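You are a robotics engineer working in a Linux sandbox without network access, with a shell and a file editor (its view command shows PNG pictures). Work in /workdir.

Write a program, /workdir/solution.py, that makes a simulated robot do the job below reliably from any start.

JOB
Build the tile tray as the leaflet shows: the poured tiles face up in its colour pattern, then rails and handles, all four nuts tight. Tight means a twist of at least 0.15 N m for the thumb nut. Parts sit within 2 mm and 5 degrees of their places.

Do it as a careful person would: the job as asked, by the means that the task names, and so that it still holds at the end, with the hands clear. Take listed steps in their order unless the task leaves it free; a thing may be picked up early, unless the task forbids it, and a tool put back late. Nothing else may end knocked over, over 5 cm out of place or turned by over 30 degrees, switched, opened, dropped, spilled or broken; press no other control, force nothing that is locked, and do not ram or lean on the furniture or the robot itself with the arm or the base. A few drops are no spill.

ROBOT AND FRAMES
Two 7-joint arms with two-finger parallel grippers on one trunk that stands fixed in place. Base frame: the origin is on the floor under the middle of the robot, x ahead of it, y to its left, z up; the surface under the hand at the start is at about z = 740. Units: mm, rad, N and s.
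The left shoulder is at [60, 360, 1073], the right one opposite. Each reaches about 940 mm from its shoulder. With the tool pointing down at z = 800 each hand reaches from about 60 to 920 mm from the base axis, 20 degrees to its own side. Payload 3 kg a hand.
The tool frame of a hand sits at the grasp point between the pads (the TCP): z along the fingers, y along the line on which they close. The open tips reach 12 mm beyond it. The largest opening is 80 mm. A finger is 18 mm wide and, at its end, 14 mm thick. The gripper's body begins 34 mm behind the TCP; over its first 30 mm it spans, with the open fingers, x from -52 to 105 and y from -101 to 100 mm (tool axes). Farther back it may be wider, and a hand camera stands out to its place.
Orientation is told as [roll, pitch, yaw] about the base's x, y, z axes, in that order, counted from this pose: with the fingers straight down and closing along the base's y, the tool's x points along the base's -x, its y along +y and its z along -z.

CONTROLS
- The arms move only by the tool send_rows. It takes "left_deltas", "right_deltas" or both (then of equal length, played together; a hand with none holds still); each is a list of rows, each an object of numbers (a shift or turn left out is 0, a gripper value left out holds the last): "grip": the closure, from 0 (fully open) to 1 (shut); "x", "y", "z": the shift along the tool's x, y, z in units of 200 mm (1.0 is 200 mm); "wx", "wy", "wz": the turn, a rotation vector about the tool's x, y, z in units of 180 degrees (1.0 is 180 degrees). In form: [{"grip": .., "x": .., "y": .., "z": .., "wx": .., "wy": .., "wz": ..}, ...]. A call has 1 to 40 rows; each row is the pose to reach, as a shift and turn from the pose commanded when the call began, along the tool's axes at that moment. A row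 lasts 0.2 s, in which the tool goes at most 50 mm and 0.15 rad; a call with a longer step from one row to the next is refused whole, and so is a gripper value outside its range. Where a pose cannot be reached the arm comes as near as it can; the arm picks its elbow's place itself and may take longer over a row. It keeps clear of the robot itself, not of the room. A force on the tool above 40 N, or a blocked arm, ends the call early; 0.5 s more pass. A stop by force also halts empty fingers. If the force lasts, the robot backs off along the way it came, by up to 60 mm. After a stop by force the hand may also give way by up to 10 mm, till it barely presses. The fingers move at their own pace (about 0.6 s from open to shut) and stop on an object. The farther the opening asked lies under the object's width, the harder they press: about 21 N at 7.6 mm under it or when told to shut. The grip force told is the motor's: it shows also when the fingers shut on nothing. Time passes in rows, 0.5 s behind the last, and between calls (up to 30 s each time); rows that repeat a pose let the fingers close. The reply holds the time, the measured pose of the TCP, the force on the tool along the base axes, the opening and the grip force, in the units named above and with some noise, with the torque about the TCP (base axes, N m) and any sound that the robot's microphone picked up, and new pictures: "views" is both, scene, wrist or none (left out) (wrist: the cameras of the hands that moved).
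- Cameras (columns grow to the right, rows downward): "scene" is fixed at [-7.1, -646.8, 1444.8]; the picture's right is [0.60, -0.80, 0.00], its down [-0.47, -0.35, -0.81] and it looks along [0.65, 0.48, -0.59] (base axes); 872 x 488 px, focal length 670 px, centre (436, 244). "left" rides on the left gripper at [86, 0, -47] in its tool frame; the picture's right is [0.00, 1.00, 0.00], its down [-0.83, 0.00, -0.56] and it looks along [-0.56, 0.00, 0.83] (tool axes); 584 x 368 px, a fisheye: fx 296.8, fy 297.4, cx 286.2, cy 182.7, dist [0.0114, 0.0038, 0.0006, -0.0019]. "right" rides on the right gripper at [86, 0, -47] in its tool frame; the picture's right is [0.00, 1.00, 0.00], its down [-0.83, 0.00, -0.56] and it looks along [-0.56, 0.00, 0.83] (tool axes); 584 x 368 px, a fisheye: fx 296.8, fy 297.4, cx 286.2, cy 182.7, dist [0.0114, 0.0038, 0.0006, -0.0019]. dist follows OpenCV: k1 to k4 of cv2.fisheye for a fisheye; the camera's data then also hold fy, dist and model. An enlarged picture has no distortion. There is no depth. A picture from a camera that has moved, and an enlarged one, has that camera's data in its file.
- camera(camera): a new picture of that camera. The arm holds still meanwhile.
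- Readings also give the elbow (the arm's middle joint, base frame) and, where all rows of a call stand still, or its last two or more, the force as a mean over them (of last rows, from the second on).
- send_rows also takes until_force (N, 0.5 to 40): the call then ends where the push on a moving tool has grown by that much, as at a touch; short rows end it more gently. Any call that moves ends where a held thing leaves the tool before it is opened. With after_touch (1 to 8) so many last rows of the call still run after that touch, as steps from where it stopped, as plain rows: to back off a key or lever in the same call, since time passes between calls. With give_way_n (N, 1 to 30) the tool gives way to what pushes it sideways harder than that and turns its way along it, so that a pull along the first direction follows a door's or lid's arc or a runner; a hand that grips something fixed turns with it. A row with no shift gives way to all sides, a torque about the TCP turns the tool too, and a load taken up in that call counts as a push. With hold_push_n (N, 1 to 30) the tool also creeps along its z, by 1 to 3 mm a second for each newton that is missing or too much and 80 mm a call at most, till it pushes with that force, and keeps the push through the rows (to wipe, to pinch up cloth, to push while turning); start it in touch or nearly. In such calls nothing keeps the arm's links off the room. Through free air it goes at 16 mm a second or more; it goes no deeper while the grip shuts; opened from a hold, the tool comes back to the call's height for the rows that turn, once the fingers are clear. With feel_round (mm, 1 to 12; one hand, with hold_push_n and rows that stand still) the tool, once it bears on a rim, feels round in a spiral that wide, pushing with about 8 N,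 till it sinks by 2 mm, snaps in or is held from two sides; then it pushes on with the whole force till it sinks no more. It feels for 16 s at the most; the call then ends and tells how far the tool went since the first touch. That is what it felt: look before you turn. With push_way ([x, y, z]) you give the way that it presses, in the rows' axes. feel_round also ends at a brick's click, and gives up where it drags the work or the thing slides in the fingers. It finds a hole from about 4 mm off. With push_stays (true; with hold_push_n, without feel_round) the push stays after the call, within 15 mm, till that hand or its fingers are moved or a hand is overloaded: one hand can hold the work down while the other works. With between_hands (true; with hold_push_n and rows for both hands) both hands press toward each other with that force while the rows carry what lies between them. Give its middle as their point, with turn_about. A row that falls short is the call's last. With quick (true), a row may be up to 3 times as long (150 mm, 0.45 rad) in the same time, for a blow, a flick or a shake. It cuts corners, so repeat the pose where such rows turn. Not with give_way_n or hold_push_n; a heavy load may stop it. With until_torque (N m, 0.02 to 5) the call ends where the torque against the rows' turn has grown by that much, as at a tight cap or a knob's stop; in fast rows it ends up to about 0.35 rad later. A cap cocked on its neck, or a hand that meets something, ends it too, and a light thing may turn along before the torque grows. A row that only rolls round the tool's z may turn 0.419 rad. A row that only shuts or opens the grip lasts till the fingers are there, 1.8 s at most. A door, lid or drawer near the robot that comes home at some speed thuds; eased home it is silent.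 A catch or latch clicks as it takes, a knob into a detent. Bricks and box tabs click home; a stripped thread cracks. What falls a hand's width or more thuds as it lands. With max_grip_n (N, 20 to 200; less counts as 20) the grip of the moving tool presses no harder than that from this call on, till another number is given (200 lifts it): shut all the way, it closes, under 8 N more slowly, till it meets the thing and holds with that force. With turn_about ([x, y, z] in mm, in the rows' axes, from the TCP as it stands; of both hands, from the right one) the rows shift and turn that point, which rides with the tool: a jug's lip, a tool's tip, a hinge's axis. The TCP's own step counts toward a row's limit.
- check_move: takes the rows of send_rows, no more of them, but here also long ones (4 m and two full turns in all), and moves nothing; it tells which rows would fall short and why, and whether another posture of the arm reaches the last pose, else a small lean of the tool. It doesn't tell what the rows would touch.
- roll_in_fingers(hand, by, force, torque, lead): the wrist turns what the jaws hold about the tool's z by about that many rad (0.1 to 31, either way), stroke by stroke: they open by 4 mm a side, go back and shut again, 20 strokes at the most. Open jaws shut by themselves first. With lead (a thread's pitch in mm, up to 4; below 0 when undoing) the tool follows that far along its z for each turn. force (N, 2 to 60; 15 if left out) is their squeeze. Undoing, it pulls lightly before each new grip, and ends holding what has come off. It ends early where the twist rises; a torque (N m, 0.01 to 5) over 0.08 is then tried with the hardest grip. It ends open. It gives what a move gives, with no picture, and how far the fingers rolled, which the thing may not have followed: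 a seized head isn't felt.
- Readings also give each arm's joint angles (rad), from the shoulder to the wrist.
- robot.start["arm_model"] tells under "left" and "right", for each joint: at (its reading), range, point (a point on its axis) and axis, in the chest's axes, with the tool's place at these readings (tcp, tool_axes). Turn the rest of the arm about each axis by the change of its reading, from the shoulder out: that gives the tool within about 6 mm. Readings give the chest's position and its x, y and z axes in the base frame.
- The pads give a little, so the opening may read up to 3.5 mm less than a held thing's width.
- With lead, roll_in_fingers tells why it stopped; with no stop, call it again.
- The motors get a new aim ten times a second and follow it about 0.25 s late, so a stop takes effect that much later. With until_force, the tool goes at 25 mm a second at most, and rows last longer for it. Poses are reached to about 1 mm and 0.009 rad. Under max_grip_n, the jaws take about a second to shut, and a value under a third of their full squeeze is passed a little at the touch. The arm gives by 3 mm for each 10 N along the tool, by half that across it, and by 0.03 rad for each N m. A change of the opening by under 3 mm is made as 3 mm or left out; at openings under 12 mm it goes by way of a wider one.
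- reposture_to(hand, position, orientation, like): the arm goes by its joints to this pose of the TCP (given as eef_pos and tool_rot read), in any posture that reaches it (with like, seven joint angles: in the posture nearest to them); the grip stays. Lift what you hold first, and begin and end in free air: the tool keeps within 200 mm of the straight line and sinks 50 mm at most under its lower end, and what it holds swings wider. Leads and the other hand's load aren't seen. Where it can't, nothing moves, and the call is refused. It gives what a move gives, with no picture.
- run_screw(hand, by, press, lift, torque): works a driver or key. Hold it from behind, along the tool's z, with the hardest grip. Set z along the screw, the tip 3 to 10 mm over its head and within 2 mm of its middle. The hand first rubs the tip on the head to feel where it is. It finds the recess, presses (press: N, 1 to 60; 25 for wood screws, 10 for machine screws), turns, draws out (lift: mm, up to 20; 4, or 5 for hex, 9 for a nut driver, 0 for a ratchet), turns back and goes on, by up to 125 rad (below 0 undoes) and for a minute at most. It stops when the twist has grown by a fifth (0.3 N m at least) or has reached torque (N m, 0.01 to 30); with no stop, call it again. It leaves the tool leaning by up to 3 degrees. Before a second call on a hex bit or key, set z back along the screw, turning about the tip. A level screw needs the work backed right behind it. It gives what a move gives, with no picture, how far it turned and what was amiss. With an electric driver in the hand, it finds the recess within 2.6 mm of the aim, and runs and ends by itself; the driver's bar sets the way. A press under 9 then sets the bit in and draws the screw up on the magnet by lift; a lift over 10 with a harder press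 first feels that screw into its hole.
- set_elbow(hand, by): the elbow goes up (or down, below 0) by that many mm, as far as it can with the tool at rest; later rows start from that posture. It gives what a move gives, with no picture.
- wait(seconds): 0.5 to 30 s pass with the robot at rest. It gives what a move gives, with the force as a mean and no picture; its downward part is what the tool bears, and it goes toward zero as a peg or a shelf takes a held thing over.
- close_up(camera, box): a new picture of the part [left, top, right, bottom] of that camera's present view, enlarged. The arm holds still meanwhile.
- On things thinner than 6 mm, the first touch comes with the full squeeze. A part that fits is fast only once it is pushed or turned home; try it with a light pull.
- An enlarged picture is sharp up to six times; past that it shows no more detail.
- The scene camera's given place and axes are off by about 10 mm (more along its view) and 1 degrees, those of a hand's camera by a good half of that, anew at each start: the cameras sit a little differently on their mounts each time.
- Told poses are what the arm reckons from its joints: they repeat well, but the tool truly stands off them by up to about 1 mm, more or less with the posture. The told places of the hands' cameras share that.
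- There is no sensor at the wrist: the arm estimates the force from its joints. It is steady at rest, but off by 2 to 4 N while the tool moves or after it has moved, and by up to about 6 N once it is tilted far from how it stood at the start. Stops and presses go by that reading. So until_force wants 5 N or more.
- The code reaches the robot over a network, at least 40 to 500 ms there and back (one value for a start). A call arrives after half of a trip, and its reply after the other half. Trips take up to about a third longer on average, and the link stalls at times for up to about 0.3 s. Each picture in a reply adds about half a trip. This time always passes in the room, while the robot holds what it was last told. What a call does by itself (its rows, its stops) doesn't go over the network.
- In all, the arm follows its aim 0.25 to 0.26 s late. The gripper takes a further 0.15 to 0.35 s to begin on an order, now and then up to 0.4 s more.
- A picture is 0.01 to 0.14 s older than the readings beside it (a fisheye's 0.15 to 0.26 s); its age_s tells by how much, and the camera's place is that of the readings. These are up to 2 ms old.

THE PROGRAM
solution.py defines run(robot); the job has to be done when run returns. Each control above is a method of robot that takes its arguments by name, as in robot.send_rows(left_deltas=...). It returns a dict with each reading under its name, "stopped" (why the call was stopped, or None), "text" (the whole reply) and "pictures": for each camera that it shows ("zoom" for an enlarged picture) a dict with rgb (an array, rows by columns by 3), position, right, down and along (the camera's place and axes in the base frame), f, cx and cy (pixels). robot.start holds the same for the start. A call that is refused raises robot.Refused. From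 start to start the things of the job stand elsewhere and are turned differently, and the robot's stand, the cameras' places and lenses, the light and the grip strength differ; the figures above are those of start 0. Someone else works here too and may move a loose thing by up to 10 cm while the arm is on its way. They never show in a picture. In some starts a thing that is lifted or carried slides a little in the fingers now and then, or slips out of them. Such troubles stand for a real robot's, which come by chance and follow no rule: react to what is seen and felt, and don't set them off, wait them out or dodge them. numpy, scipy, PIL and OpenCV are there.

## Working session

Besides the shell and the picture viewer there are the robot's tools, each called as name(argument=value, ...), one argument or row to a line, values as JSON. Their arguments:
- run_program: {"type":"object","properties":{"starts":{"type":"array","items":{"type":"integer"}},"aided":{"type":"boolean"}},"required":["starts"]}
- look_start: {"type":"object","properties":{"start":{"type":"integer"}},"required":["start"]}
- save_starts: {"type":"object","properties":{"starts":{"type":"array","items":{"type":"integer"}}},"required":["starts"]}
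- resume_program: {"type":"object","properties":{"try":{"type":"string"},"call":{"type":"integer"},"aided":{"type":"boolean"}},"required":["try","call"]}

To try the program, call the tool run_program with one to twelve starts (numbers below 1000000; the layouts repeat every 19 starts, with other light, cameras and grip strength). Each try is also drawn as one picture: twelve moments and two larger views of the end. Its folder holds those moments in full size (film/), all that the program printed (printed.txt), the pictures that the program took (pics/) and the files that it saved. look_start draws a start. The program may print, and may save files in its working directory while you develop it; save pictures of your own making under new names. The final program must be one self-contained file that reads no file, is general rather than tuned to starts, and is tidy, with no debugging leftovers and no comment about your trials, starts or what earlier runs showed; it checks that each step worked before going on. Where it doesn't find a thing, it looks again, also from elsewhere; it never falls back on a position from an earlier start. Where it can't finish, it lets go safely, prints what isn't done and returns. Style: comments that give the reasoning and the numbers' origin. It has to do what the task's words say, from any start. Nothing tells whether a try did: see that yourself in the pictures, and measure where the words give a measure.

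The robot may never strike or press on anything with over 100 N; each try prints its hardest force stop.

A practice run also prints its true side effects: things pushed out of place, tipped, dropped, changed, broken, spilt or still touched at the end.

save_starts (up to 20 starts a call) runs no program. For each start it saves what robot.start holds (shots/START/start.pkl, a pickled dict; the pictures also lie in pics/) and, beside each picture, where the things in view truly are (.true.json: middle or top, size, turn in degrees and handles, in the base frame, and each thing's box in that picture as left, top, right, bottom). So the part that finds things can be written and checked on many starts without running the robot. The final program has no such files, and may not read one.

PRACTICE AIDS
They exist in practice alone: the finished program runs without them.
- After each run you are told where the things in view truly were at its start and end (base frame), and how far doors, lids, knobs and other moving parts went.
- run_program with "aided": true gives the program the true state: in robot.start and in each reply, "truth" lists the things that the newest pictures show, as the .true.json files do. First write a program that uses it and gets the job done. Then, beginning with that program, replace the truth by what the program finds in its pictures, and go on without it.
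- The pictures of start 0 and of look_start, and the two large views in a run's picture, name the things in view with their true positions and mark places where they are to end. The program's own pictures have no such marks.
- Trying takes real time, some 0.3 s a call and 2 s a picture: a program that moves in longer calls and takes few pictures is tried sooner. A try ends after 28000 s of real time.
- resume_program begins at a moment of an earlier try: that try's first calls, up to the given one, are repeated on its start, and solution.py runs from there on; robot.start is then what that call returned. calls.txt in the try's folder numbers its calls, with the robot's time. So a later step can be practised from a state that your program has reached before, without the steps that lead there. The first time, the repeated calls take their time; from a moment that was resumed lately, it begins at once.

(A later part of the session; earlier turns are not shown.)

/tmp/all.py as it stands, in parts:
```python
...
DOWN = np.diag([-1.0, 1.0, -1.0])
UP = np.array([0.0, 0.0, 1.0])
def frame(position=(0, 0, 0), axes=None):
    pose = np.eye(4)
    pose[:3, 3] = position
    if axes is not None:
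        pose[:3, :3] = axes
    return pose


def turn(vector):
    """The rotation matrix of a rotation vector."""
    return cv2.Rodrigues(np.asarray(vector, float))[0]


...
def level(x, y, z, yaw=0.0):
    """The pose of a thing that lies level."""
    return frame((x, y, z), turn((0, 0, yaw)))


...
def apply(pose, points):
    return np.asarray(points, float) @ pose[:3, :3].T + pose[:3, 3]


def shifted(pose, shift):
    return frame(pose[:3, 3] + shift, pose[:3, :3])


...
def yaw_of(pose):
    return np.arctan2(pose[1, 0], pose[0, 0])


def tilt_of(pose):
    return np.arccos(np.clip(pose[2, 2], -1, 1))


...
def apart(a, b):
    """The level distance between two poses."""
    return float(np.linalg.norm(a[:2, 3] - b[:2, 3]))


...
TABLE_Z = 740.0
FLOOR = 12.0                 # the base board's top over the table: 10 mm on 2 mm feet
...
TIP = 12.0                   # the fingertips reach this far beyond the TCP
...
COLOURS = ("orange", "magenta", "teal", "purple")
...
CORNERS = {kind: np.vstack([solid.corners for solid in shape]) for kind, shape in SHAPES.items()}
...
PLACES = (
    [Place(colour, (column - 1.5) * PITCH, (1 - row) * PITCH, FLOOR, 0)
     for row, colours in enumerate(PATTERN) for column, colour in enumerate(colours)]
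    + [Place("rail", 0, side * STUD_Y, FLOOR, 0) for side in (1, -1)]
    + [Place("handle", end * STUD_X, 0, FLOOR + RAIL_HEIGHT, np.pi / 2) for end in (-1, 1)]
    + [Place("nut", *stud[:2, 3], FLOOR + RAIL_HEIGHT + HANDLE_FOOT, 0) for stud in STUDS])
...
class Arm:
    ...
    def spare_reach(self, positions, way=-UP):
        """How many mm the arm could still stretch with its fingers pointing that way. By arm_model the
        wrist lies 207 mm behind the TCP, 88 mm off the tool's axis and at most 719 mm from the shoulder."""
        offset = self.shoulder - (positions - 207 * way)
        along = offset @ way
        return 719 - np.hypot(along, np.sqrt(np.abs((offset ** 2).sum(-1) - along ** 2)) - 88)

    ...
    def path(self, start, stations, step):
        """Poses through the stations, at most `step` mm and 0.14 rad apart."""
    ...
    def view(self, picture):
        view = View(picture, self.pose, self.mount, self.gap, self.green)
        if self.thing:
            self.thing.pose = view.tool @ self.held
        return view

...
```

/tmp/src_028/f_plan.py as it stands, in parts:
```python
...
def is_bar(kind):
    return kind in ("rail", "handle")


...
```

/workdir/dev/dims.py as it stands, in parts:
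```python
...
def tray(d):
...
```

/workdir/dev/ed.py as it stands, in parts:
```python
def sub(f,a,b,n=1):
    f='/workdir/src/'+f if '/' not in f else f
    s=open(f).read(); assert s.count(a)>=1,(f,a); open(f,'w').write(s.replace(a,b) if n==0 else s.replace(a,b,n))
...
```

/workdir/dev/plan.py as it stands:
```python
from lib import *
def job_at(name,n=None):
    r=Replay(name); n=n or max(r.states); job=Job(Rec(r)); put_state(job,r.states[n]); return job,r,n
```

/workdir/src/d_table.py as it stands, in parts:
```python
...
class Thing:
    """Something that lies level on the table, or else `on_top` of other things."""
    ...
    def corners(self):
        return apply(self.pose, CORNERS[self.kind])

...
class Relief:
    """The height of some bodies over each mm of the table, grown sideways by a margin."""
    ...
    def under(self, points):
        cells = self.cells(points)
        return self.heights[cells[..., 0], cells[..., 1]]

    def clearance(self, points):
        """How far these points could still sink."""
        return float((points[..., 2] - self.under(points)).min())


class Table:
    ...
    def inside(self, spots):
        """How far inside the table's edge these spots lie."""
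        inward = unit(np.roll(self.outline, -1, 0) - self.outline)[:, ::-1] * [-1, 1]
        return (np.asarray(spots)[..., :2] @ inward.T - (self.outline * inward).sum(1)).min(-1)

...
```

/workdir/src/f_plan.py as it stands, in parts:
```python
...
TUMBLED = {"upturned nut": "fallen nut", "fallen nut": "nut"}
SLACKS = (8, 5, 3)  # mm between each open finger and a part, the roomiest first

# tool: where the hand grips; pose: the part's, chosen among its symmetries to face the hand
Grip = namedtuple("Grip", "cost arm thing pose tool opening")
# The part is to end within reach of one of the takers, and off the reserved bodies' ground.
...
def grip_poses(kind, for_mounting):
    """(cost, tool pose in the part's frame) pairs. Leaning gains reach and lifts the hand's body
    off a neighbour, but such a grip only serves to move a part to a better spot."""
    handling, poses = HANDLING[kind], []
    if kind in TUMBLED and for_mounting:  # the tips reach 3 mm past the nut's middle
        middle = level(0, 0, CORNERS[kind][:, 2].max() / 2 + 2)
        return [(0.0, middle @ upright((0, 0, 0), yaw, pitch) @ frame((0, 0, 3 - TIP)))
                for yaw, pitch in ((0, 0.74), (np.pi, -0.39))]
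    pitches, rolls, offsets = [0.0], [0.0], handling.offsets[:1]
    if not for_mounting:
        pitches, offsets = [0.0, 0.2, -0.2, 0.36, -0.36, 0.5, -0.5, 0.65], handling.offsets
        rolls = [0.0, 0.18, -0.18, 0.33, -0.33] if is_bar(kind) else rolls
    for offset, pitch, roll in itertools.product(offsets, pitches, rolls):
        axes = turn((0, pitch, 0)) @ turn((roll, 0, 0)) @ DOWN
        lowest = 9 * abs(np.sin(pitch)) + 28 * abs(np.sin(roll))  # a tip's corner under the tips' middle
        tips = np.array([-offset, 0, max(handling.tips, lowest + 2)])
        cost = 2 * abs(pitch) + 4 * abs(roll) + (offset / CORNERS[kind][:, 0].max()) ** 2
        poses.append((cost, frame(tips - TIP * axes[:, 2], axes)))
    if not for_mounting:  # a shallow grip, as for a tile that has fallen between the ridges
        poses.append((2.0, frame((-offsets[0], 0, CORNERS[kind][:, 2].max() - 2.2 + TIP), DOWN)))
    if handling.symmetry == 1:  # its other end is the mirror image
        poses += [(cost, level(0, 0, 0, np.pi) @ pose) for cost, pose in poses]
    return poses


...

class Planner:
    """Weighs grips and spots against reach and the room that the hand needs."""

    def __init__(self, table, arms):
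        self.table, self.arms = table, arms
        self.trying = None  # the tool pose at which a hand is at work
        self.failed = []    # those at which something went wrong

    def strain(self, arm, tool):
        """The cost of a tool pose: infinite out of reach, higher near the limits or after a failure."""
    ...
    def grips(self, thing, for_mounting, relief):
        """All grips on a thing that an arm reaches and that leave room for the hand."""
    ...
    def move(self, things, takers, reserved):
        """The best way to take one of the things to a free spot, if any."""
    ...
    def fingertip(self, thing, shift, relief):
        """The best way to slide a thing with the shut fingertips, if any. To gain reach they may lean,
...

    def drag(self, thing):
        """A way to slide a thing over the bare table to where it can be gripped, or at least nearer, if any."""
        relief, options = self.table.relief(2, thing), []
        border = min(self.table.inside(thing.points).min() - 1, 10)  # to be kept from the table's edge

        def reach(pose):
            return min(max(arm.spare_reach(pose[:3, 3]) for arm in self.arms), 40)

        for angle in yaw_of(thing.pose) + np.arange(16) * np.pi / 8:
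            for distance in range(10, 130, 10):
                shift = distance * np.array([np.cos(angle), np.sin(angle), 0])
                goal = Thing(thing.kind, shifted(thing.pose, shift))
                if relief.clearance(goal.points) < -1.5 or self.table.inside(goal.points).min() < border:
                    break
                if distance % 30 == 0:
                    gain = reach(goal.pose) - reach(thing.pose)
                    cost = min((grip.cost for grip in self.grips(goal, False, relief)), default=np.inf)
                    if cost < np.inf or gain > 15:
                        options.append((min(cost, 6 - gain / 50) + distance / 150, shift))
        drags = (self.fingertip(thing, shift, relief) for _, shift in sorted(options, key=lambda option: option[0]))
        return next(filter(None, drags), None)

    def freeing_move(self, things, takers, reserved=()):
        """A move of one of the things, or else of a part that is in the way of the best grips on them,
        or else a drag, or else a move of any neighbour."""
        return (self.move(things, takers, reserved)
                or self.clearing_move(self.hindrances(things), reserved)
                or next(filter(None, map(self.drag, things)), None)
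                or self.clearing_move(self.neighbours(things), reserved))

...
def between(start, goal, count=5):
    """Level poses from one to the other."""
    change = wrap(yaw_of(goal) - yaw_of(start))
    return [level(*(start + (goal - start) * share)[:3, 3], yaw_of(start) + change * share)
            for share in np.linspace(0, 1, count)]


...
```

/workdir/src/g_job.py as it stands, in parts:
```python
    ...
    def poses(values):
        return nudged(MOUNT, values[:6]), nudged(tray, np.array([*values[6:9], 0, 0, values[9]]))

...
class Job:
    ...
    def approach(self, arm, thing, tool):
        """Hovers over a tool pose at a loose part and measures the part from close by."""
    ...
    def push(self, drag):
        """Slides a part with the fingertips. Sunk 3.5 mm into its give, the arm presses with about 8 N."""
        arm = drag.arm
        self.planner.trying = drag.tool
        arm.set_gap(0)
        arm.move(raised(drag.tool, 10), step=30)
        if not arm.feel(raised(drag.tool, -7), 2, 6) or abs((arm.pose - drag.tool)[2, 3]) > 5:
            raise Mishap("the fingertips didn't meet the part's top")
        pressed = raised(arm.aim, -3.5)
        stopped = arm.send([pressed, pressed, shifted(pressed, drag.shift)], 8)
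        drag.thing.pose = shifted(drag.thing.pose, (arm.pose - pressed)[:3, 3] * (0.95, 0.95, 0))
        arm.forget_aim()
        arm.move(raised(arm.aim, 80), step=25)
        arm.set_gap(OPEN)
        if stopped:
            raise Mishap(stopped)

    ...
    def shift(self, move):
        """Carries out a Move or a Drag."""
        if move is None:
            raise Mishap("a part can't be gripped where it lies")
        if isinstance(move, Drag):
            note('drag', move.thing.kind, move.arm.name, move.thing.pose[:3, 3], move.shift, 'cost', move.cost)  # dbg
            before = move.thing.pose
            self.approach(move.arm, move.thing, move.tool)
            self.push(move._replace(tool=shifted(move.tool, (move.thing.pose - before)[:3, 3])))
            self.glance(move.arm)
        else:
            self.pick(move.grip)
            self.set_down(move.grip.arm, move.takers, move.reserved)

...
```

```bash
cd /workdir; cat src/a_geometry.py | sed -n 1,150p; cat dev/cases.py | head -60
```

```text
# ----------------------------------------------------------------------------
# Poses (4 x 4 matrices, mm)
# ----------------------------------------------------------------------------

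# The tool's axes with the fingers straight down and closing along the base's y.
DOWN = np.diag([-1.0, 1.0, -1.0])
UP = np.array([0.0, 0.0, 1.0])


def frame(position=(0, 0, 0), axes=None):
    pose = np.eye(4)
    pose[:3, 3] = position
    if axes is not None:
        pose[:3, :3] = axes
    return pose


def turn(vector):
    """The rotation matrix of a rotation vector."""
    return cv2.Rodrigues(np.asarray(vector, float))[0]


def turn_of(axes):
    """The rotation vector of a rotation matrix."""
    return Rotation.from_matrix(axes).as_rotvec()


def level(x, y, z, yaw=0.0):
    """The pose of a thing that lies level."""
    return frame((x, y, z), turn((0, 0, yaw)))


def upright(position, yaw=0.0, pitch=0.0):
    """A tool pose. At yaw 0 the camera is on the robot's side of the fingers;
    a positive pitch raises the camera and makes it look down more steeply."""
    return frame(position, turn((0, 0, yaw)) @ turn((0, pitch, 0)) @ DOWN)


def inverse(pose):
    return frame(-pose[:3, :3].T @ pose[:3, 3], pose[:3, :3].T)


def apply(pose, points):
    return np.asarray(points, float) @ pose[:3, :3].T + pose[:3, 3]


def shifted(pose, shift):
    return frame(pose[:3, 3] + shift, pose[:3, :3])


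def raised(pose, height):
    return shifted(pose, UP * height)


def yaw_of(pose):
    return np.arctan2(pose[1, 0], pose[0, 0])


def tilt_of(pose):
    return np.arccos(np.clip(pose[2, 2], -1, 1))


def wrap(angle, period=2 * np.pi):
    return (angle + period / 2) % period - period / 2


def unit(vector):
    return vector / np.maximum(np.linalg.norm(vector, axis=-1, keepdims=True), 1e-9)


def apart(a, b):
    """The level distance between two poses."""
    return float(np.linalg.norm(a[:2, 3] - b[:2, 3]))


# ----------------------------------------------------------------------------
# Shapes: lists of convex solids whose faces carry a material
# ----------------------------------------------------------------------------

class Solid:
    """A convex body between two rings of corners."""

    def __init__(self, first, second, material):
        count = len(first)
        self.corners = np.vstack([first, second]).astype(float)
        faces = [[i, (i + 1) % count, count + (i + 1) % count, count + i] for i in range(count)]
        faces += [list(range(count)), list(range(count, 2 * count))]
        self.material = material
        self.middle = self.corners.mean(0)
        self.radius = np.linalg.norm(self.corners - self.middle, axis=1).max()
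        planes, faces_at = [], {}
        for index, face in enumerate(faces):
            ring = self.corners[face]
            normal = unit(np.cross(ring, np.roll(ring, -1, 0)).sum(0))
            normal *= np.sign(normal @ (ring[0] - self.middle))
            planes.append([*normal, normal @ ring[0]])
            for pair in zip(face, face[1:] + face[:1]):
                faces_at.setdefault(tuple(sorted(pair)), []).append(index)
        self.planes = np.array(planes)
        self.edges = np.array(list(faces_at))
        self.edge_faces = np.array(list(faces_at.values()))

    def moved(self, pose):
        return Solid(*np.split(apply(pose, self.corners), 2), self.material)

    def looks(self, pose):
        """For each face its row of TINTS: faces that don't point up lie in shade."""
        return 2 * MATERIAL[self.material] + (self.planes[:, :3] @ pose[2, :3] < 0.5)

    def entry(self, eye, rays):
        """How far each ray goes till it enters (inf if it misses), and through which face."""
        slope = rays @ self.planes[:, :3].T
        slope[np.abs(slope) < 1e-9] = 1e-9
        reach = (self.planes[:, 3] - self.planes[:, :3] @ eye) / slope
        entering = np.where(slope < 0, reach, -np.inf)
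        near, far = entering.max(1), np.where(slope > 0, reach, np.inf).min(1)
        return np.where((near < far) & (near > 0), near, np.inf), entering.argmax(1)

    def top(self, pose, spots, margin):
        """The height of the solid, grown by `margin`, over level spots (-inf beside it)."""
        normals = self.planes[:, :3] @ pose[:3, :3].T
        sideways = np.linalg.norm(normals[:, :2], axis=1)
        room = self.planes[:, 3] + normals @ pose[:3, 3] + margin * sideways - spots @ normals[:, :2].T
        rise = np.where(np.abs(normals[:, 2]) < 1e-6, 1e-6, normals[:, 2])
        top, bottom = (room / rise)[:, rise > 0].min(1), (room / rise)[:, rise < 0].max(1)
        return np.where(top >= bottom, top, -np.inf)


def prism(outline, z0, z1, material, taper=1.0):
    outline = np.asarray(outline, float)
    middle = outline.mean(0)
    return Solid(np.insert(outline, 2, z0, 1), np.insert(middle + (outline - middle) * taper, 2, z1, 1), material)


def rectangle(length, width, x=0.0, y=0.0):
    return np.array([[-1, -1], [1, -1], [1, 1], [-1, 1]]) * [length / 2, width / 2] + [x, y]


def circle(diameter, x=0.0, y=0.0, count=20):
    angles = np.arange(count) * 2 * np.pi / count
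    return np.column_stack([np.cos(angles), np.sin(angles)]) * diameter / 2 + [x, y]


def extruded(profile, axis, start, end, material):
    """A bar along x (axis 0) or y (axis 1) with a profile given as (across, z)."""
    profile = np.asarray(profile, float)
    return Solid(np.insert(profile, axis, start, 1), np.insert(profile, axis, end, 1), material)
"""Collects the tray measurements of logged runs (by replaying the log's own readings)."""
import sys; sys.path.insert(0,'/workdir/dev')
from lib import *
import re
def cases(run):
    r=Replay(run); lines=open(r.dir+'trace.txt').read().split('\n'); out=[]; n=0; cp=None; place=0; R={}; reads={}
    for k,(a,kw,rep) in sorted(r.log.items()):
        if not isinstance(rep,str): R.update(rep)
        if a=='close_up': reads[k]=dict(R)
    for i,l in enumerate(lines):
        if re.match(r'\d+ ',l): n=int(l.split()[0])
        if l.startswith('## checkpoint'): cp=int(l.split()[2])
        if l.startswith('## === PLACE'): place=int(l.split()[3])
        if l.startswith('##   tray') and n in reads and not (out and out[-1]['n']==n):
            v=[float(x) for x in re.findall(r'-?\d+\.?\d*',l)]
            h=r.log[n][1]['camera']; st=r.states[cp]; R=reads[n]
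            view=View(r.full(n)['pictures']['zoom'],tool_of(R,h),st['arms'][h=='right']['mount'],R[h+'_finger_gap'])
            out.append(dict(n=n,view=view,state=st,place=PLACES[place],holding=R[h+'_grip_force']>5,old=v,arm=h,built=[PLACES[i] for i in st['built']],
                            pose=level(v[1],v[2],740,np.radians(v[4]))))
    return out
def held_of(c):
    kind=c['place'].kind; return as_held(kind,np.eye(4),grip_poses(kind,True)[0][1])
```

```bash
cd /workdir; sed -n 150,372p src/d_table.py
```

```text
    def corners(self):
        return apply(self.pose, CORNERS[self.kind])

    @property
    def points(self):
        return np.vstack([self.corners, apply(self.pose, face_points(self.kind))])


class Relief:
    """The height of some bodies over each mm of the table, grown sideways by a margin."""

    LOW, SIZE = np.array([100, -1000]), np.array([1200, 2000])

    def __init__(self, bodies, margin):
        self.heights = np.full(self.SIZE, TABLE_Z, np.float32)
        for shape, pose in bodies:
            for solid in shape:
                corners = apply(pose, solid.corners)[:, :2]
                (x0, y0), (x1, y1) = self.cells(corners.min(0) - margin), self.cells(corners.max(0) + margin) + 1
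                tops = solid.top(pose, np.mgrid[x0:x1, y0:y1].reshape(2, -1).T + self.LOW, margin)
                patch = self.heights[x0:x1, y0:y1]
                np.maximum(patch, tops.reshape(patch.shape), out=patch)

    def fill(self, height):
        np.maximum(self.heights, TABLE_Z + height, out=self.heights)

    def cells(self, points):
        return np.clip(np.round(points[..., :2] - self.LOW).astype(int), 0, self.SIZE - 1)

    def under(self, points):
        cells = self.cells(points)
        return self.heights[cells[..., 0], cells[..., 1]]

    def clearance(self, points):
        """How far these points could still sink."""
        return float((points[..., 2] - self.under(points)).min())


class Table:
    """What is known to stand on the table, kept up to date from pictures."""

    def __init__(self):
        self.outline = self.tray = self.leaflet = None
        self.loose, self.in_hand = [], []
        self.built = []  # the tray's filled places

    def bodies(self, *without):
        things = [thing for thing in (self.tray, self.leaflet, *self.loose) if thing and thing not in without]
        return ([thing.body for thing in things]
                + [(SHAPES[place.kind], self.tray.pose @ place.pose) for place in self.built if place not in without])

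    def assembly(self, *without):
        """The tray with what is mounted on it, as one shape."""
        return assembly(tuple(place for place in self.built if place not in without))

    def relief(self, margin, *without):
        relief = Relief(self.bodies(*without), margin)
        if self.outline is not None:  # the wall stands right behind the table
            relief.heights[int(self.outline[:, 0].max() + 10 - Relief.LOW[0]):] = 2000
        return relief

    def inside(self, spots):
        """How far inside the table's edge these spots lie."""
        inward = unit(np.roll(self.outline, -1, 0) - self.outline)[:, ::-1] * [-1, 1]
        return (np.asarray(spots)[..., :2] @ inward.T - (self.outline * inward).sum(1)).min(-1)

    def missing(self):
        """The kinds of which fewer are known than the kit has."""
        known = self.loose + self.in_hand + self.built
        return Counter(place.kind for place in PLACES) - Counter(part_of(part.kind) for part in known)

    def expected(self, view, bodies):
        """The material that every third pixel should show; "paper" also stands for all beyond
        the table, and "robot" for all that is too far off to judge."""
        width, height = view.size
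        pixels = np.stack(np.meshgrid(np.arange(1, width + 2, 3), np.arange(1, height + 2, 3)), -1)
        materials = cast([*bodies, *view.hand], view.eye, view.rays(pixels).reshape(-1, 3))[1] // 2
        materials = materials.reshape(pixels.shape[:2])
        if self.outline is not None:
            spots = view.on_level(pixels, TABLE_Z + 8)
            materials[(materials == 0) & (self.inside(spots) < -8)] = MATERIAL["paper"]
            materials[np.linalg.norm(spots - view.eye, axis=-1) > RANGE] = MATERIAL["robot"]
        return materials

    @staticmethod
    def enlarged(view, coarse, grow=1):
        """A mask made from `expected`, grown by some of its cells and brought to the picture's size."""
        coarse = ndimage.maximum_filter(coarse, 2 * grow + 1)
        return coarse.repeat(3, 0).repeat(3, 1)[:view.size[1], :view.size[0]]

    def unexplained(self, view, kind, expected):
        """For each pixel how much it speaks for a thing of this kind that isn't known yet.
        On the bare table all of the kind's marks count, on other things only its own material."""
        own = MATERIAL[next(iter(MARKS[part_of(kind)]))]
        mask = np.where(self.enlarged(view, (expected != 0) & (expected != MATERIAL["paper"])),
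                        view.materials == own, marked(view, kind))
        mask *= ~self.enlarged(view, (expected == own) | (expected == MATERIAL["paper"]))
        return np.where(self.enlarged(view, expected == MATERIAL["robot"]), np.nan, mask)

    def find_outline(self, views):
        """The table's edge: the hull of the largest green patch."""
        self.outline, low, high = None, np.array([200, -1000]), np.array([1300, 1000])
        masks = [np.where(self.enlarged(view, self.expected(view, []) != 0), np.nan, view.materials == 0)
                 for view in views]
        green = cv2.morphologyEx((plan(views, masks, low, high, TABLE_Z) > 0.6).astype(np.uint8),
                                 cv2.MORPH_OPEN, np.ones((7, 7), np.uint8))
        patches, count = ndimage.label(green)
        if count:
            cells = np.argwhere(patches == 1 + np.bincount(patches[patches > 0] - 1).argmax())[:, ::-1]
            self.outline = low + CELL * cv2.convexHull(cells.astype(np.int32))[:, 0]

    def find_large(self, views, kind):
        """The tray or the leaflet: the best match whose edges some view bears out."""
        masks = [self.unexplained(view, kind, self.expected(view, [])) for view in views]
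        for pose in matches(views, masks, kind, 0.4):
            if self.inside(pose[:3, 3]) > 80:  # else it is the wall behind the table
                shape = self.assembly() if kind == "tray" else SHAPES[kind]
                fits = [fit(view, shape, pose, spans=(14, 8, 4, 2)) for view in views]
                found = [support * len(Outline(view, shape, pose, [])) for view, (pose, support) in zip(views, fits)]
                pose, support = fits[np.argmax(found)]
                if support > 0.5:
                    return Thing(kind, pose)
        return None

    @staticmethod
    def sight(view, thing, around):
        """The share of a thing's top that a view should show, and how much that part looks like it."""
        points = apply(thing.pose, face_points(thing.kind))
        pixels, distances = view.project(points), np.linalg.norm(points - view.eye, axis=1)
        depth = cast([*around, thing.body, *view.hand], view.eye, unit(points - view.eye))[0]
        shown = view.shows(pixels, 4) & (depth > distances - 4) & (distances < RANGE)
        if not shown.any():
            return 0.0, 0.0
        columns, rows = pixels[shown].round().astype(int).T
        return shown.mean(), marked(view, thing.kind)[rows, columns].mean()

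    def best_view(self, views, thing):
        """The nearest view with all of a thing in its frame and most of it unhidden, if any."""
        around, best, highest = self.bodies(thing), None, 0
        for view in views:
            shown = self.sight(view, thing, around)[0] * view.shows(view.project(thing.corners), 6).all()
            worth = shown / np.linalg.norm(view.eye - thing.pose[:3, 3])
            if shown > 0.7 and worth > highest:
                best, highest = view, worth
        return best

    def confirm(self, view, thing, spans, freedom=ON_TABLE, also=()):
        """Refits a thing; tells whether edges and colour bear it out there."""
        around = self.bodies(thing)
        pose, support = fit(view, *thing.body, around, ON_TOP if thing.on_top else freedom, spans, also)
        if thing.on_top:  # a view hardly shows a height, but nothing lies under the table
            sunk, ray = TABLE_Z - Thing(thing.kind, pose).corners[:, 2].min(), view.eye - pose[:3, 3]
            pose = shifted(pose, ray * max(sunk, 0) / ray[2])
        shown, likeness = self.sight(view, Thing(thing.kind, pose), around)
        note('    confirm', thing.kind, pose[:3, 3], tilt_of(pose), support, shown, likeness) if thing.on_top else 0  # dbg
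        # A nut's flanks mirror the table, teal is close to its green, and a fallen handle has
        # many edges between black and black: their outlines are faint.
        least = {"nut": 0.25, "teal": 0.4, "handle": 0.45}.get(part_of(thing.kind), 0.55)
        if part_of(thing.kind) == "nut" and likeness > (0.65 if thing in self.loose else 0.9):
            least = 0  # brass can only be a nut, even if it lies in a way that has another outline
        if freedom is CLOSE and likeness > 0.85:
            least *= 0.6  # from close by, an error of 2 mm in the arm's height already misses half of the edges
        # On the tray's many colours it takes more likeness to be sure. Beyond 45 degrees another face is up.
        if shown < 0.3 or likeness < (0.65 if thing.on_top else 0.4) or support < least or tilt_of(pose) > np.pi / 4:
            return False
        thing.pose = pose
        return True

    def observe(self, views):
        """Follows the loose parts that the views show, drops those that are gone and adds new ones."""
        for thing in list(self.loose):
            view = self.best_view(views, thing)
            if view is None:
                sights = [self.sight(view, thing, self.bodies(thing)) for view in views]
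                gone = any(shown > 0.35 and likeness < 0.25 for shown, likeness in sights)
            else:
                gone = not self.confirm(view, thing, (5, 2))
            if gone:
                self.loose.remove(thing)
        self.discover(views)

    def discover(self, views):
        """Looks for the parts that are missing."""
        for kind in filter(lambda kind: part_of(kind) in self.missing(), TEMPLATES):
            expected = [self.expected(view, self.bodies()) for view in views]
            masks = [self.unexplained(view, kind, materials) for view, materials in zip(views, expected)]
            for pose in matches(views, masks, kind, 0.35):
                if part_of(kind) in self.missing():
                    self.add(views, Thing(kind, pose))
            # The views disagree on where a part lies that has fallen on other things.
            for view, mask in zip(views, masks):
                for pose in matches([view], [mask], kind, 0.35) if part_of(kind) in self.missing() else ():
                    for thing in (Thing(kind, pose), *self.lifted(view, Thing(kind, pose))):
                        if part_of(kind) not in self.missing() or self.add(views, thing):
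                            break

    def lifted(self, view, thing):
        """A match assumes the table's height. These lie on the same line of sight, on top of other things."""
        relief, top = self.relief(0), apply(thing.pose, UP * TEMPLATES[thing.kind][0][0][0])
        for height in range(6, 45, 6):
            pose = shifted(thing.pose, (view.eye - top) * height / (view.eye - top)[2])
            ground = relief.under(apply(pose, face_points(thing.kind))) - TABLE_Z
            if np.percentile(ground, 40) - 3 < height < ground.max() + 3:
                yield Thing(thing.kind, pose, on_top=True)

    def add(self, views, thing):
        """Takes up a matched thing if a fit bears it out, there is room for it and it is none of the known ones."""
        view = self.best_view(views, thing)
        also = [other for other in views if other is not view and thing.on_top]
        if view is None or not self.confirm(view, thing, (14, 7, 3, 2) if thing.on_top else (9, 4, 2), also=also):
            return False
        rays = unit(apply(thing.pose, face_points(thing.kind)) - view.eye)
        alike = [body for body in self.bodies() for kind, shape in SHAPES.items()
                 if body[0] is shape and part_of(kind) == part_of(thing.kind)]
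        if np.isfinite(cast(alike, view.eye, rays)[0]).mean() > 0.4:
            return True
        underside = apply(thing.pose, face_points(thing.kind) * (1, 1, 0))
        if not thing.on_top and (self.relief(0).under(underside) > TABLE_Z + 3).mean() > 0.1:
            return False
        self.loose.append(thing)
        return True
```

```bash
cd /workdir; cat src/0_head.py; sed -n 1,234p src/e_arm.py | grep -n "def \|until" ; sed -n '/def send/,/def look/p' src/e_arm.py; cat dev/ed.py dev/build.py
```

```text
"""Builds the poured tile tray: twelve tiles in the leaflet's pattern, two side rails, two handles, four nuts.

There is no depth, so things are found by their colour in the hand cameras' pictures and then measured
by fitting their known shapes to their edges. The cameras' mounts are calibrated on the tray first.

Each part goes through the same steps: measure it from close by, grip it, measure it in the fingers
together with its place (so that the camera's errors cancel), lower it by feel, let go and inspect it.
A step that fails raises a Mishap, upon which the hands are freed and the table is surveyed anew.
Parts that are out of reach, hemmed in or fallen over are first moved or stood up.

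Units are mm, rad and N.
"""

import itertools
from collections import Counter, namedtuple
from contextlib import suppress
from functools import cached_property, lru_cache

import cv2
import numpy as np
from scipy import ndimage
from scipy.optimize import least_squares
from scipy.spatial.transform import Rotation

# Typical colours of each material as the hand cameras show them: facing up, in shade, and
# further ones such as pale marbling or glare. Only their ratios to the table's are used.
PALETTE = {
    "table": ((105, 135, 108), (105, 135, 108), (45, 60, 46), (70, 92, 72), (165, 188, 162)),
    "wood": ((185, 148, 92), (125, 103, 52)),
    "white": ((193, 190, 175), (150, 147, 130), (125, 122, 115), (240, 236, 218)),
    "walnut": ((125, 88, 64), (62, 48, 34)),
    "strap": ((58, 56, 54), (32, 33, 30), (80, 78, 76)),
    "brass": ((160, 130, 42), (160, 130, 42), (215, 172, 62), (110, 95, 25), (240, 215, 110)),
    "orange": ((215, 130, 60), (215, 130, 60), (160, 85, 35)),
    "magenta": ((190, 65, 110), (190, 65, 110), (205, 130, 155), (120, 30, 65)),
    "teal": ((55, 145, 148), (55, 145, 148), (125, 180, 178), (25, 85, 90)),
    "purple": ((110, 72, 150), (110, 72, 150), (150, 125, 175), (60, 40, 100)),
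    # These only serve to predict edges: no pixel is sorted under them.
    "steel": ((175, 172, 162), (175, 172, 162)),
    "hole": ((25, 17, 12), (25, 17, 12)),
    "paper": ((200, 195, 180), (200, 195, 180)),
    "robot": ((60, 60, 60), (60, 60, 60)),
}
MATERIAL = {name: number for number, name in enumerate(PALETTE)}
24:    def __init__(self, robot, readings, name):
36:    def call(self, control, **arguments):
45:    def pose(self):
50:    def gap(self):
54:    def joints(self):
58:    def swing(self):
63:    def wrist(self):
68:    def at_stop(self):
69:        """The last joint's stops lie at 2.86 rad. There the arm sticks until that joint is turned back."""
72:    def holds(self, width):
78:    def azimuth(self, position):
81:    def yaw_middle(self, position):
85:    def coordinates(self, pose):
96:    def pose_at(coordinates):
99:    def spare_reach(self, positions, way=-UP):
106:    def twist(self, pose):
110:    def reaches(self, pose):
116:    def forget_aim(self):
121:    def path(self, start, stations, step):
132:    def rows(self, poses, gap=None):
143:    def send(self, stations, step, gap=None, **options):
155:    def move(self, *stations, step=45.0, gap=None):
168:    def feel(self, goal, step, force):
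170:        stopped = self.send([goal], step, until_force=force)
175:    def way_out(self, tool):
181:    def straighten(self):
191:    def unwind(self, rows):
197:    def set_gap(self, gap):
202:    def view(self, picture):
208:    def look(self):
215:    def zoom(self, points):
225:    def vantage(self, point, distance, swing=0.0, pitch=0.25, aside=0.0):
    def send(self, stations, step, gap=None, **options):
        """Goes through the stations; tells why it was stopped early, or None."""
        poses = self.path(self.aim, stations, step)
        for first in range(0, len(poses), 40):
            batch = poses[first:first + 40]
            stopped = self.call("send_rows", **{self.name + "_deltas": self.rows(batch, gap)}, **options)["stopped"]
            if stopped:
                self.forget_aim()
                return stopped
            self.aim = batch[-1]
        return None

    def move(self, *stations, step=45.0, gap=None):
        """A move through free air."""
        stopped = self.send(stations, step, gap)
        if stopped:
            raise Mishap(stopped)
        miss = inverse(self.aim) @ self.pose
        miss = np.concatenate([miss[:3, 3], turn_of(miss[:3, :3])])
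        if np.linalg.norm(miss[:3]) > 6 or np.linalg.norm(miss[3:]) > 0.05:
            self.forget_aim()
            raise Mishap(f"the {self.name} arm fell short")
        self.landings += 1
        self.aim = nudged(self.aim, miss / min(self.landings, 6))

    def feel(self, goal, step, force):
        """A slow move that ends at a touch; tells whether there was one."""
        stopped = self.send([goal], step, until_force=force)
        if stopped and "force" not in stopped:
            raise Mishap(stopped)
        return bool(stopped)

    def way_out(self, tool):
        """Stations that lead from a bar in the other hand: straight back, then to the arm's own side.
        The hands pass each other without turning."""
        back = tool @ frame((0, 0, -60))
        return [back, back, shifted(back, (0, 200 * self.side, 60))]

    def straighten(self):
        """Brings the elbow back up; the arm has to be at home. A shoulder that has swung through the
        vertical only finds back by way of a spot nearer to the robot. A refusal merely costs reach."""
        nearer = [shifted(self.home, (-180, -50 * self.side, 0))] if self.joints[1] < 0 else []
        with suppress(Mishap):
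            for pose in (*nearer, self.home):
                self.call("reposture_to", hand=self.name, position=pose[:3, 3].tolist(), orientation=[0, 0, 0],
                          like=HOME_JOINTS)
        self.forget_aim()

    def unwind(self, rows):
        """Turns the hand about its own axis toward the last joint's middle, by 0.14 rad a row."""
        step = float(self.side * np.sign(self.wrist) * 0.14 / np.pi)
        self.call("send_rows", **{self.name + "_deltas": [{"wz": step * (row + 1)} for row in range(rows)]})
        self.forget_aim()

    def set_gap(self, gap):
        self.call("send_rows", **{self.name + "_deltas": [{"grip": float(np.clip(1 - gap / OPEN, 0, 1))}]})

    # -- looking

    def view(self, picture):
        view = View(picture, self.pose, self.mount, self.gap, self.green)
        if self.thing:
            self.thing.pose = view.tool @ self.held
        return view

    def look(self):
def sub(f,a,b,n=1):
    f='/workdir/src/'+f if '/' not in f else f
    s=open(f).read(); assert s.count(a)>=1,(f,a); open(f,'w').write(s.replace(a,b) if n==0 else s.replace(a,b,n))
def between(f,a,b,new):
    """replaces from the start of a up to (not including) b"""
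    f='/workdir/src/'+f; s=open(f).read(); i=s.index(a); j=s.index(b,i) if b else len(s); open(f,'w').write(s[:i]+new+s[j:])
import sys,glob,pickle,base64,re,os
def source(dev=True):
    s=''.join(open(f).read() for f in sorted(glob.glob('/workdir/src/*.py')))
    if dev: return s+open('/workdir/dev/rec.py').read()
    out=[]; dedent=False
    for l in s.split('\n'):
        if l.endswith('# dbg'):
            dedent=l.split('#')[0].rstrip().endswith(':') and l.strip().startswith('if'); continue
        out.append(l[2:] if dedent else l); dedent=False
    return '\n'.join(out)
if __name__=='__main__':
    a=sys.argv[1:]; s=source(a[:1]!=['final'])
    for x in a:
        if x.startswith('resume='):
            run,n=x[7:].split(':'); states=pickle.load(open(glob.glob(f'/workdir/runs/{run}*/log.pkl')[0],'rb'))[1]
            s+=f'\nRESUMES.append({base64.b64encode(pickle.dumps((int(n),states[int(n)])))!r})\n'
        if x.startswith('stop='): s+=f'\nSTOP_AFTER={x[5:]}\n'
        if x.startswith('with='): s+='\n'+open(x[5:]).read()
    compile(s,'solution.py','exec'); open('/workdir/solution.py','w').write(s)
```

```bash
cd /workdir; cp -r src dev/bak/src_051b; cat > /tmp/e.py <<'EOF'
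import sys; sys.path.insert(0,'/workdir/dev')
from ed import *
sub('0_head.py','import least_squares','import least_squares, linprog')
sub('f_plan.py','''    if not for_mounting:  # a shallow grip, as for a tile that has fallen between the ridges
        poses.append((2.0, frame((-offsets[0], 0, CORNERS[kind][:, 2].max() - 2.2 + TIP), DOWN)))
''','''    if not for_mounting:  # shallow grips, as for a tile that has fallen between the ridges
        for offset, (cost, depth) in itertools.product(offsets[:1] if is_bar(kind) else offsets, ((1.5, 4), (2, 2.2))):
            poses.append((cost + abs(offset) / 50, frame((-offset, 0, CORNERS[kind][:, 2].max() - depth + TIP), DOWN)))
''')
sub('f_plan.py','''SLACKS = (8, 5, 3)  # mm between each open finger and a part, the roomiest first
''','''SLACKS = (8, 5, 3)  # mm between each open finger and a part, the roomiest first
# Points under a tile: closer together than a ridge is wide, and inside its edges by more than a fit's error.
UNDERSIDE = np.mgrid[-21:22:3, -21:22:3, :1].reshape(3, -1).T
''')
sub('f_plan.py','''class Planner:
''','''def settled(pose, relief):
    """How a tile comes to rest at a spot: on the plane over the ground that is lowest under its middle."""
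    flat = level(*pose[:2, 3], 0, yaw_of(pose))
    ground = relief.under(apply(flat, UNDERSIDE))
    z, along_x, along_y = linprog((1, 0, 0), -np.insert(UNDERSIDE[:, :2], 0, 1, 1), -ground, bounds=(None, None)).x
    return flat @ frame(UP * z, turn(np.arctan((along_y, -along_x, 0))))


class Planner:
''')
sub('f_plan.py','''        self.failed = []    # those at which something went wrong
''','''        self.failed = []    # those at which something went wrong
        self.dragged = []   # the poses to which a part was to be slid
''')
between('f_plan.py','    def drag(self, thing):','    def freeing_move','''    def slide(self, thing, way, relief):
        """The poses in which a thing may be left as it is slid one way, till it meets something."""
        border = min(self.table.inside(thing.points).min() - 1, 10)  # to be kept from the table's edge
        rocking = thing.on_top and thing.kind in COLOURS  # over the ridges, which it can't climb from a pocket
        step, every = (2.5, 2) if rocking else (10, 3)
        pose = settled(thing.pose, relief) if rocking else thing.pose
        for count in range(1, 25 if rocking else 13):
            pose = shifted(pose, step * way)
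            points = apply(pose, UNDERSIDE) if rocking else Thing(thing.kind, pose).points
            if relief.clearance(points) < -1.8 or self.table.inside(points).min() < border:
                return
            pose = settled(pose, relief) if rocking else pose
            if abs(pose[2, 3] - TABLE_Z - FLOOR) < 1:  # flat in a pocket, it may be past gripping
                return
            if count % every == 0 and count > 2:
                yield pose

    def drag(self, thing):
        """A way to slide a thing to where it can be gripped, or else nearer or off what it lies on, if any."""
        relief, options = self.table.relief(2, thing), []
        ground = self.table.relief(0, thing) if thing.on_top else relief

        def reach(pose):
            return min(max(arm.spare_reach(pose[:3, 3]) for arm in self.arms), 40)

        for angle in yaw_of(thing.pose) + np.arange(16) * np.pi / 8:
            for goal in self.slide(thing, np.array([np.cos(angle), np.sin(angle), 0]), ground):
                gain = reach(goal) - reach(thing.pose)
                cost = min((grip.cost for grip in self.grips(Thing(thing.kind, goal), False, relief)), default=np.inf)
                if cost < np.inf or gain > 15 or thing.on_top:
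                    repeats = sum(apart(goal, other) < 12 for other in self.dragged)
                    options.append((min(cost, 6 - gain / 50) + apart(goal, thing.pose) / 150 + 2 * repeats,
                                    (goal - thing.pose)[:3, 3] * (1, 1, 0)))
        drags = (self.fingertip(thing, shift, relief) for _, shift in sorted(options, key=lambda option: option[0]))
        return next(filter(None, drags), None)

''')
sub('g_job.py','''            before = move.thing.pose
            self.approach(move.arm''','''            before = move.thing.pose
            self.planner.dragged.append(shifted(before, move.shift))
            self.approach(move.arm''')
sub('g_job.py','''abs((arm.pose - drag.tool)[2, 3]) > 5:''','''abs((arm.pose - drag.tool)[2, 3]) > 7:''')
sub('g_job.py','''shifted(pressed, drag.shift)], 8)''','''shifted(pressed, drag.shift)], 8, until_force=25)''')
sub('d_table.py','''        if thing.on_top:  # a view hardly shows a height, but nothing lies under the table
            sunk, ray = TABLE_Z - Thing(thing.kind, pose).corners[:, 2].min(), view.eye - pose[:3, 3]
''','''        if thing.on_top:  # a view hardly shows a height, but nothing lies under its lowest ground
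            points, ray = Thing(thing.kind, pose).points, view.eye - pose[:3, 3]
            sunk = Relief(around, 0).under(points).min() - points[:, 2].min()
''')
EOF
python3 /tmp/e.py; cat dev/rec.py; cat dev/py; sed -n 1,30p dev/lib.py
```

```text
import time as _time, pickle as _pickle, base64 as _b64, sys as _sys
np.set_printoptions(precision=2,suppress=True,linewidth=200)
_OUT=[_sys.stdout]; RESUME=None; RESUMES=[]; STOP_AFTER=None
def note(*a): print('##',*[('%.2f'%x if isinstance(x,(float,np.floating)) else x) for x in a],file=_OUT[0],flush=True)
def dpose(a,b,world=False):
    e=inverse(a)@b
    return (b-a)[:3,3] if world else e[:3,3],(turn_of(e[:3,:3])*1000).round()
def state_of(job):
    t=job.table; th=lambda x:None if x is None else (x.kind,x.pose.copy(),x.on_top)
    return dict(outline=t.outline,tray=th(t.tray),leaflet=th(t.leaflet),loose=[th(x) for x in t.loose],built=[PLACES.index(p) for p in t.built],
        arms=[dict(green=a.green,mount=a.mount,aim=a.aim,landings=a.landings,lens={k:v for k,v in a.lens.items() if k!='rgb'}) for a in job.arms],failed=list(job.planner.failed),tight=[PLACES.index(p) for p in job.tight],place=PLACES.index(job.arms[0].robot.place),
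        readings={k:v for k,v in job.arms[0].readings.items() if k not in('pictures','text')})
def put_state(job,s):
    t=job.table; th=lambda x:Thing(x[0],x[1],x[2] is True)
    t.outline=s['outline']; t.tray=th(s['tray']); t.leaflet=th(s['leaflet']); t.loose=[th(x) for x in s['loose']]; t.built=[PLACES[i] for i in s['built']]
    for a,d in zip(job.arms,s['arms']):
        a.__dict__.update(d); a.lens=dict(d['lens'],rgb=np.zeros((368,584,3),np.uint8))
    job.planner.failed=list(s['failed']); job.tight={PLACES[i] for i in s.get('tight',[])}; job.arms[0].readings.update(s['readings'])
def _slim(r):
    r=dict(r)
    if r.get('pictures'): r['pictures']={k:{a:b for a,b in v.items() if a!='rgb'} for k,v in r['pictures'].items()}
    return r
class Rec:
    def __init__(s,robot):
        s.robot=robot; s.start=dict(robot.start); s.Refused=robot.Refused; s.n=0; s.states={}; s.log={0:('start',{},_slim(s.start))}
        s.done=0; s.place=PLACES[0]; s.state=None; s.live=type(robot).__name__!='Replay'; s.t0=_time.time()
        resume=RESUME
        if RESUMES and s.start.get('time_s',0)>1:
            resume=min((_pickle.loads(_b64.b64decode(x)) for x in RESUMES),key=lambda x:abs(x[1]['readings']['time_s']-s.start['time_s']))
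            print('resumed',resume[0],resume[1]['readings']['time_s'],s.start['time_s'])
        if resume:
            s.n,s.state=resume
            s.start=dict(s.state['readings'],pictures={h:dict(d['lens'],rgb=np.full((368,584,3),d.get('green',(100,120,98)),np.uint8)) for h,d in zip(('left','right'),s.state['arms'])})
        if s.live: _OUT[0]=open('trace.txt','w')
    def restore(s,job):
        if s.state: put_state(job,s.state); s.done=int(s.state.get('place',len(job.table.built)) not in s.state['built'])
        return bool(s.state)
    def checkpoint(s,job):
        s.states[s.n]=state_of(job); note('checkpoint',s.n,'real %.0f'%(_time.time()-s.t0)); s.save()
        if STOP_AFTER and PLACES.index(s.place)>=STOP_AFTER: raise Unfinished('told to stop')
    def __getattr__(s,name):
        def call(**kw):
            t=_time.time(); s.n+=1
            try: r=getattr(s.robot,name)(**kw)
            except s.Refused as e:
                s.log[s.n]=(name,kw,str(e)); note('REFUSED',name,e); raise
            s.log[s.n]=(name,kw,_slim(r))
            short=' '.join(f"{k[:5]}={len(v) if k.endswith('deltas') else v}" for k,v in kw.items())
            h='left' if 'left' in short else 'right'
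            if s.live: print(s.n,name,short,'(%.1f)'%(_time.time()-t),*[r[k] for k in('time_s',*[h+k for k in('_eef_pos','_tool_rot','_ft_force','_finger_gap','_grip_force')],'stopped') if r.get(k) is not None],file=_OUT[0],flush=True)
            if s.live and (name not in('send_rows','camera','close_up','wait') or 'sound' in r.get('text','').lower()): print('    TEXT',' | '.join(l for l in r.get('text','').split('\n') if not l.startswith(('left_','right_','chest','time_s','left joints','right joints'))),file=_OUT[0],flush=True)
            return r
        return call
    def save(s):
        if s.live: _pickle.dump((s.log,s.states),open('log.pkl','wb'))
#!/bin/bash
cd /workdir; rm -f view/a.png; PYTHONPATH=/workdir/dev:$PYTHONPATH python3 "$@"
import sys,glob
sys.path.insert(0,'/workdir/dev')
from common import *
from build import source
open('/tmp/all.py','w').write(source())
exec(compile(source(),'/tmp/all.py','exec'),globals())
def tool_of(r,h): return frame(r[h+'_eef_pos'],Rotation.from_euler('xyz',r[h+'_tool_rot']).as_matrix()@DOWN)
def views_of(log,mounts):
    R={}; out={}
    for i,(n,kw,r) in enumerate(log):
        R.update(r)
        if n in('close_up','camera') and kw['camera']!='scene':
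            h=kw['camera']; out[i]=View(r['pictures']['zoom' if n=='close_up' else h],tool_of(R,h),mounts[h],R[h+'_finger_gap']); out[i].arm=h
    return out
def overlay(v,items,around=(),k=2,search=True,im=None):
    if im is None: im=cv2.resize(v.rgb[...,::-1],None,fx=k,fy=k,interpolation=cv2.INTER_CUBIC)
    for shape,pose in items:
        o=Outline(v,shape,pose,[a for a in list(around)+list(items) if a[1] is not pose])
        if len(o)==0: continue
        o.search(1); ok=o.support(pose)
        for p,g in zip(o.pixels,ok): cv2.circle(im,tuple(np.round((p+0.5)*k*16-8).astype(int)),16,(0,255,0) if g else (0,0,255),-1,cv2.LINE_AA,4)
    return im
class Done(BaseException): pass
class Replay:
    """gives the logged replies of a run back"""
    replaying=True
    class Refused(Exception): pass
    def __init__(s,run,first=0,last=10**9):
        s.dir=glob.glob(f'/workdir/runs/{run}*/')[0]; s.log,s.states=pickle.load(open(s.dir+'log.pkl','rb')); s.n=first; s.last=last
        files=sorted((f for f in glob.glob(s.dir+'pics/*.png') if not os.path.basename(f).startswith('000')),key=lambda f:int(os.path.basename(f).split('_')[0]))
```

```bash
cd /workdir; cat > /tmp/e.py <<'EOF'
import sys; sys.path.insert(0,'/workdir/dev')
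from ed import *
sub('f_plan.py','''            if abs(pose[2, 3] - TABLE_Z - FLOOR) < 1:''','''            if rocking and abs(pose[2, 3] - TABLE_Z - FLOOR) < 1:''')
EOF
python3 /tmp/e.py
cat > dev/x16.py <<'EOF'
from plan import *
import time
seed=int(sys.argv[1]); N=int(sys.argv[2]); rng=np.random.default_rng(seed)
job,r,n=job_at('051_start349',319); t=job.table; P=job.planner
others=[x for x in t.loose if not x.on_top]
res=Counter()
for i in range(N):
    k=int(rng.integers(0,12)); t.built=list(PLACES[:k]); t.loose=list(others); P.dragged=[]; P.failed=[]
    x,y=rng.uniform(-88,88),rng.uniform(-75,75); mode=rng.integers(0,3)
    if mode==0: yaw=rng.uniform(0,np.pi/2)
    else:
        yaw=rng.normal(0,0.01)
        if mode==1: x=(np.round(x/53+1.5)-1.5)*53
        else: y=np.round(y/53)*53
    th=Thing('magenta',settled(t.tray.pose@level(x,y,0,yaw),t.relief(0)),True); t.loose.append(th)
    hist=[]; t0=time.time(); z0=th.pose[2,3]; tl=tilt_of(th.pose)
    for step in range(4):
        m=P.freeing_move([th],job.arms)
        if m is None: hist.append('none'); break
        if isinstance(m,Drag):
            hist.append('drag%.0f(%.1f)'%(np.linalg.norm(m.shift),m.cost)); P.dragged.append(shifted(th.pose,m.shift)); th.pose=settled(shifted(th.pose,m.shift),t.relief(0,th))
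        elif m.grip.thing is th: hist.append('grip%.1f'%m.grip.cost); break
        else: hist.append('clear'); t.loose.remove(m.grip.thing)
    ok=hist[-1].startswith('grip'); res[(ok,len(hist))]+=1
    if not ok or len(hist)>1: print(i,'k',k,'xy %.0f %.0f yaw %.2f z %.1f tilt %.2f'%(x,y,yaw,z0-740,tl),hist,'%.0fs'%(time.time()-t0),flush=True)
print(res)
EOF
(timeout 550 dev/py dev/x16.py 1 60 > /tmp/a.txt 2>&1 & timeout 550 dev/py dev/x16.py 2 60 > /tmp/b.txt 2>&1; wait); cat /tmp/a.txt /tmp/b.txt
```

```text
10 k 5 xy 80 14 yaw -0.00 z 16.4 tilt 0.23 ['drag15(0.0)', 'grip0.0'] 2s
17 k 10 xy 82 -53 yaw 0.01 z 11.4 tilt 0.00 ['none'] 1s
23 k 6 xy -80 -36 yaw 0.01 z 16.9 tilt 0.25 ['drag15(0.0)', 'grip0.0'] 2s
40 k 7 xy 80 19 yaw 0.01 z 16.9 tilt 0.25 ['drag10(0.0)', 'grip0.0'] 2s
58 k 3 xy 80 68 yaw 0.00 z 15.2 tilt 0.18 ['drag10(0.0)', 'grip0.0'] 1s
Counter({(True, 1): 55, (True, 2): 4, (False, 1): 1})
17 k 6 xy 26 1 yaw 0.02 z 11.4 tilt 0.00 ['none'] 1s
26 k 8 xy 81 -53 yaw 0.02 z 11.4 tilt 0.00 ['none'] 1s
36 k 2 xy 80 -57 yaw 0.01 z 14.3 tilt 0.14 ['drag25(0.0)', 'grip0.0'] 2s
44 k 1 xy 80 36 yaw 0.00 z 15.5 tilt 0.19 ['drag10(0.0)', 'grip0.0'] 2s
Counter({(True, 1): 56, (False, 1): 2, (True, 2): 2})
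```

```bash
cd /workdir; python3 dev/build.py resume=051_start349:319 stop=9; ls runs | tail -3; sed -n 318,322p runs/051_start349/calls.txt | cut -c1-150
```

```text
051_start358
051_start359
051_start360
318 423.5 s send_rows
319 423.6 s camera
320 429.2 s send_rows
321 429.4 s close_up
322 433.4 s send_rows
```

resume_program(
  try="051_start349",
  call=319,
)

```text
start 349: the program ran to its end; ended at 564 s after 108 calls; force stops 1, the hardest at 40 N; side effects: none; picture: runs/052_start349/film.png
truly, at the start (base frame, mm): tray base middle [725.0, 16.0, 760.0], turned -83.0 degrees; poured tile middle [585.0, 506.0, 744.0], turned -41.0 degrees; poured tile middle [623.0, 309.0, 744.0], turned 24.0 degrees; poured tile middle [551.0, 404.0, 744.0], turned -84.0 degrees; poured tile middle [790.0, 469.0, 744.0], turned -145.0 degrees; poured tile middle [618.0, 204.0, 744.0], turned -63.0 degrees; poured tile middle [523.0, 144.0, 744.0], turned 129.0 degrees; poured tile middle [836.0, 244.0, 744.0], turned 46.0 degrees; poured tile middle [534.0, 288.0, 744.0], turned 9.0 degrees; poured tile middle [923.0, 332.0, 744.0], turned -78.0 degrees; poured tile middle [710.0, 248.0, 744.0], turned 53.0 degrees; poured tile middle [695.0, 424.0, 744.0], turned -80.0 degrees; poured tile middle [540.0, -25.0, 744.0], turned -120.0 degrees; side rail middle [675.0, -150.0, 748.0], turned 0.0 degrees; tray handle middle [876.0, -293.0, 758.0], turned -122.0 degrees; side rail middle [641.0, -206.0, 748.0], turned 9.0 degrees
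truly, at the end (base frame, mm): tray base middle [611.0, -39.0, 760.0], turned -84.0 degrees; poured tile middle [566.0, -124.0, 756.0], turned -174.0 degrees; poured tile middle [560.0, -72.0, 756.0], turned -174.0 degrees; poured tile middle [608.0, -13.0, 756.0], turned -174.0 degrees; poured tile middle [549.0, 34.0, 756.0], turned 96.0 degrees; poured tile middle [618.0, -118.0, 756.0], turned 6.0 degrees; poured tile middle [555.0, -19.0, 756.0], turned -174.0 degrees; poured tile middle [836.0, 244.0, 744.0], turned 46.0 degrees; poured tile middle [603.0, 39.0, 756.0], turned -84.0 degrees; poured tile middle [671.0, -113.0, 756.0], turned -175.0 degrees; poured tile middle [614.0, -65.0, 756.0], turned 96.0 degrees; poured tile middle [640.0, 161.0, 744.0], turned 180.0 degrees; poured tile middle [541.0, -299.0, 744.0], turned -120.0 degrees; side rail middle [821.0, -361.0, 748.0], turned -30.0 degrees; tray handle middle [876.0, -293.0, 758.0], turned -122.0 degrees; side rail middle [641.0, -206.0, 748.0], turned 9.0 degrees
resumed 319 423.5 423.6
mishap at 7 magenta the part doesn't show in the fingers
Not finished: told to stop. Still to be mounted: {'teal': 1, 'magenta': 1, 'orange': 1, 'rail': 2, 'handle': 2, 'nut': 4}
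Traceback (most recent call last):
  File "solution.py", line 2315, in run
    job.fill(places[0])
    ~~~~~~~~^^^^^^^^^^^
  File "solution.py", line 2279, in fill
    self.arms[0].robot.checkpoint(self)  # dbg
    ~~~~~~~~~~~~~~~~~~~~~~~~~~~~~^^^^^^
  File "solution.py", line 2362, in checkpoint
    if STOP_AFTER and PLACES.index(s.place)>=STOP_AFTER: raise Unfinished('told to stop')
                                                         ^^^^^^^^^^^^^^^^^^^^^^^^^^^^^^^^
<run_path>.Unfinished: told to stop
```

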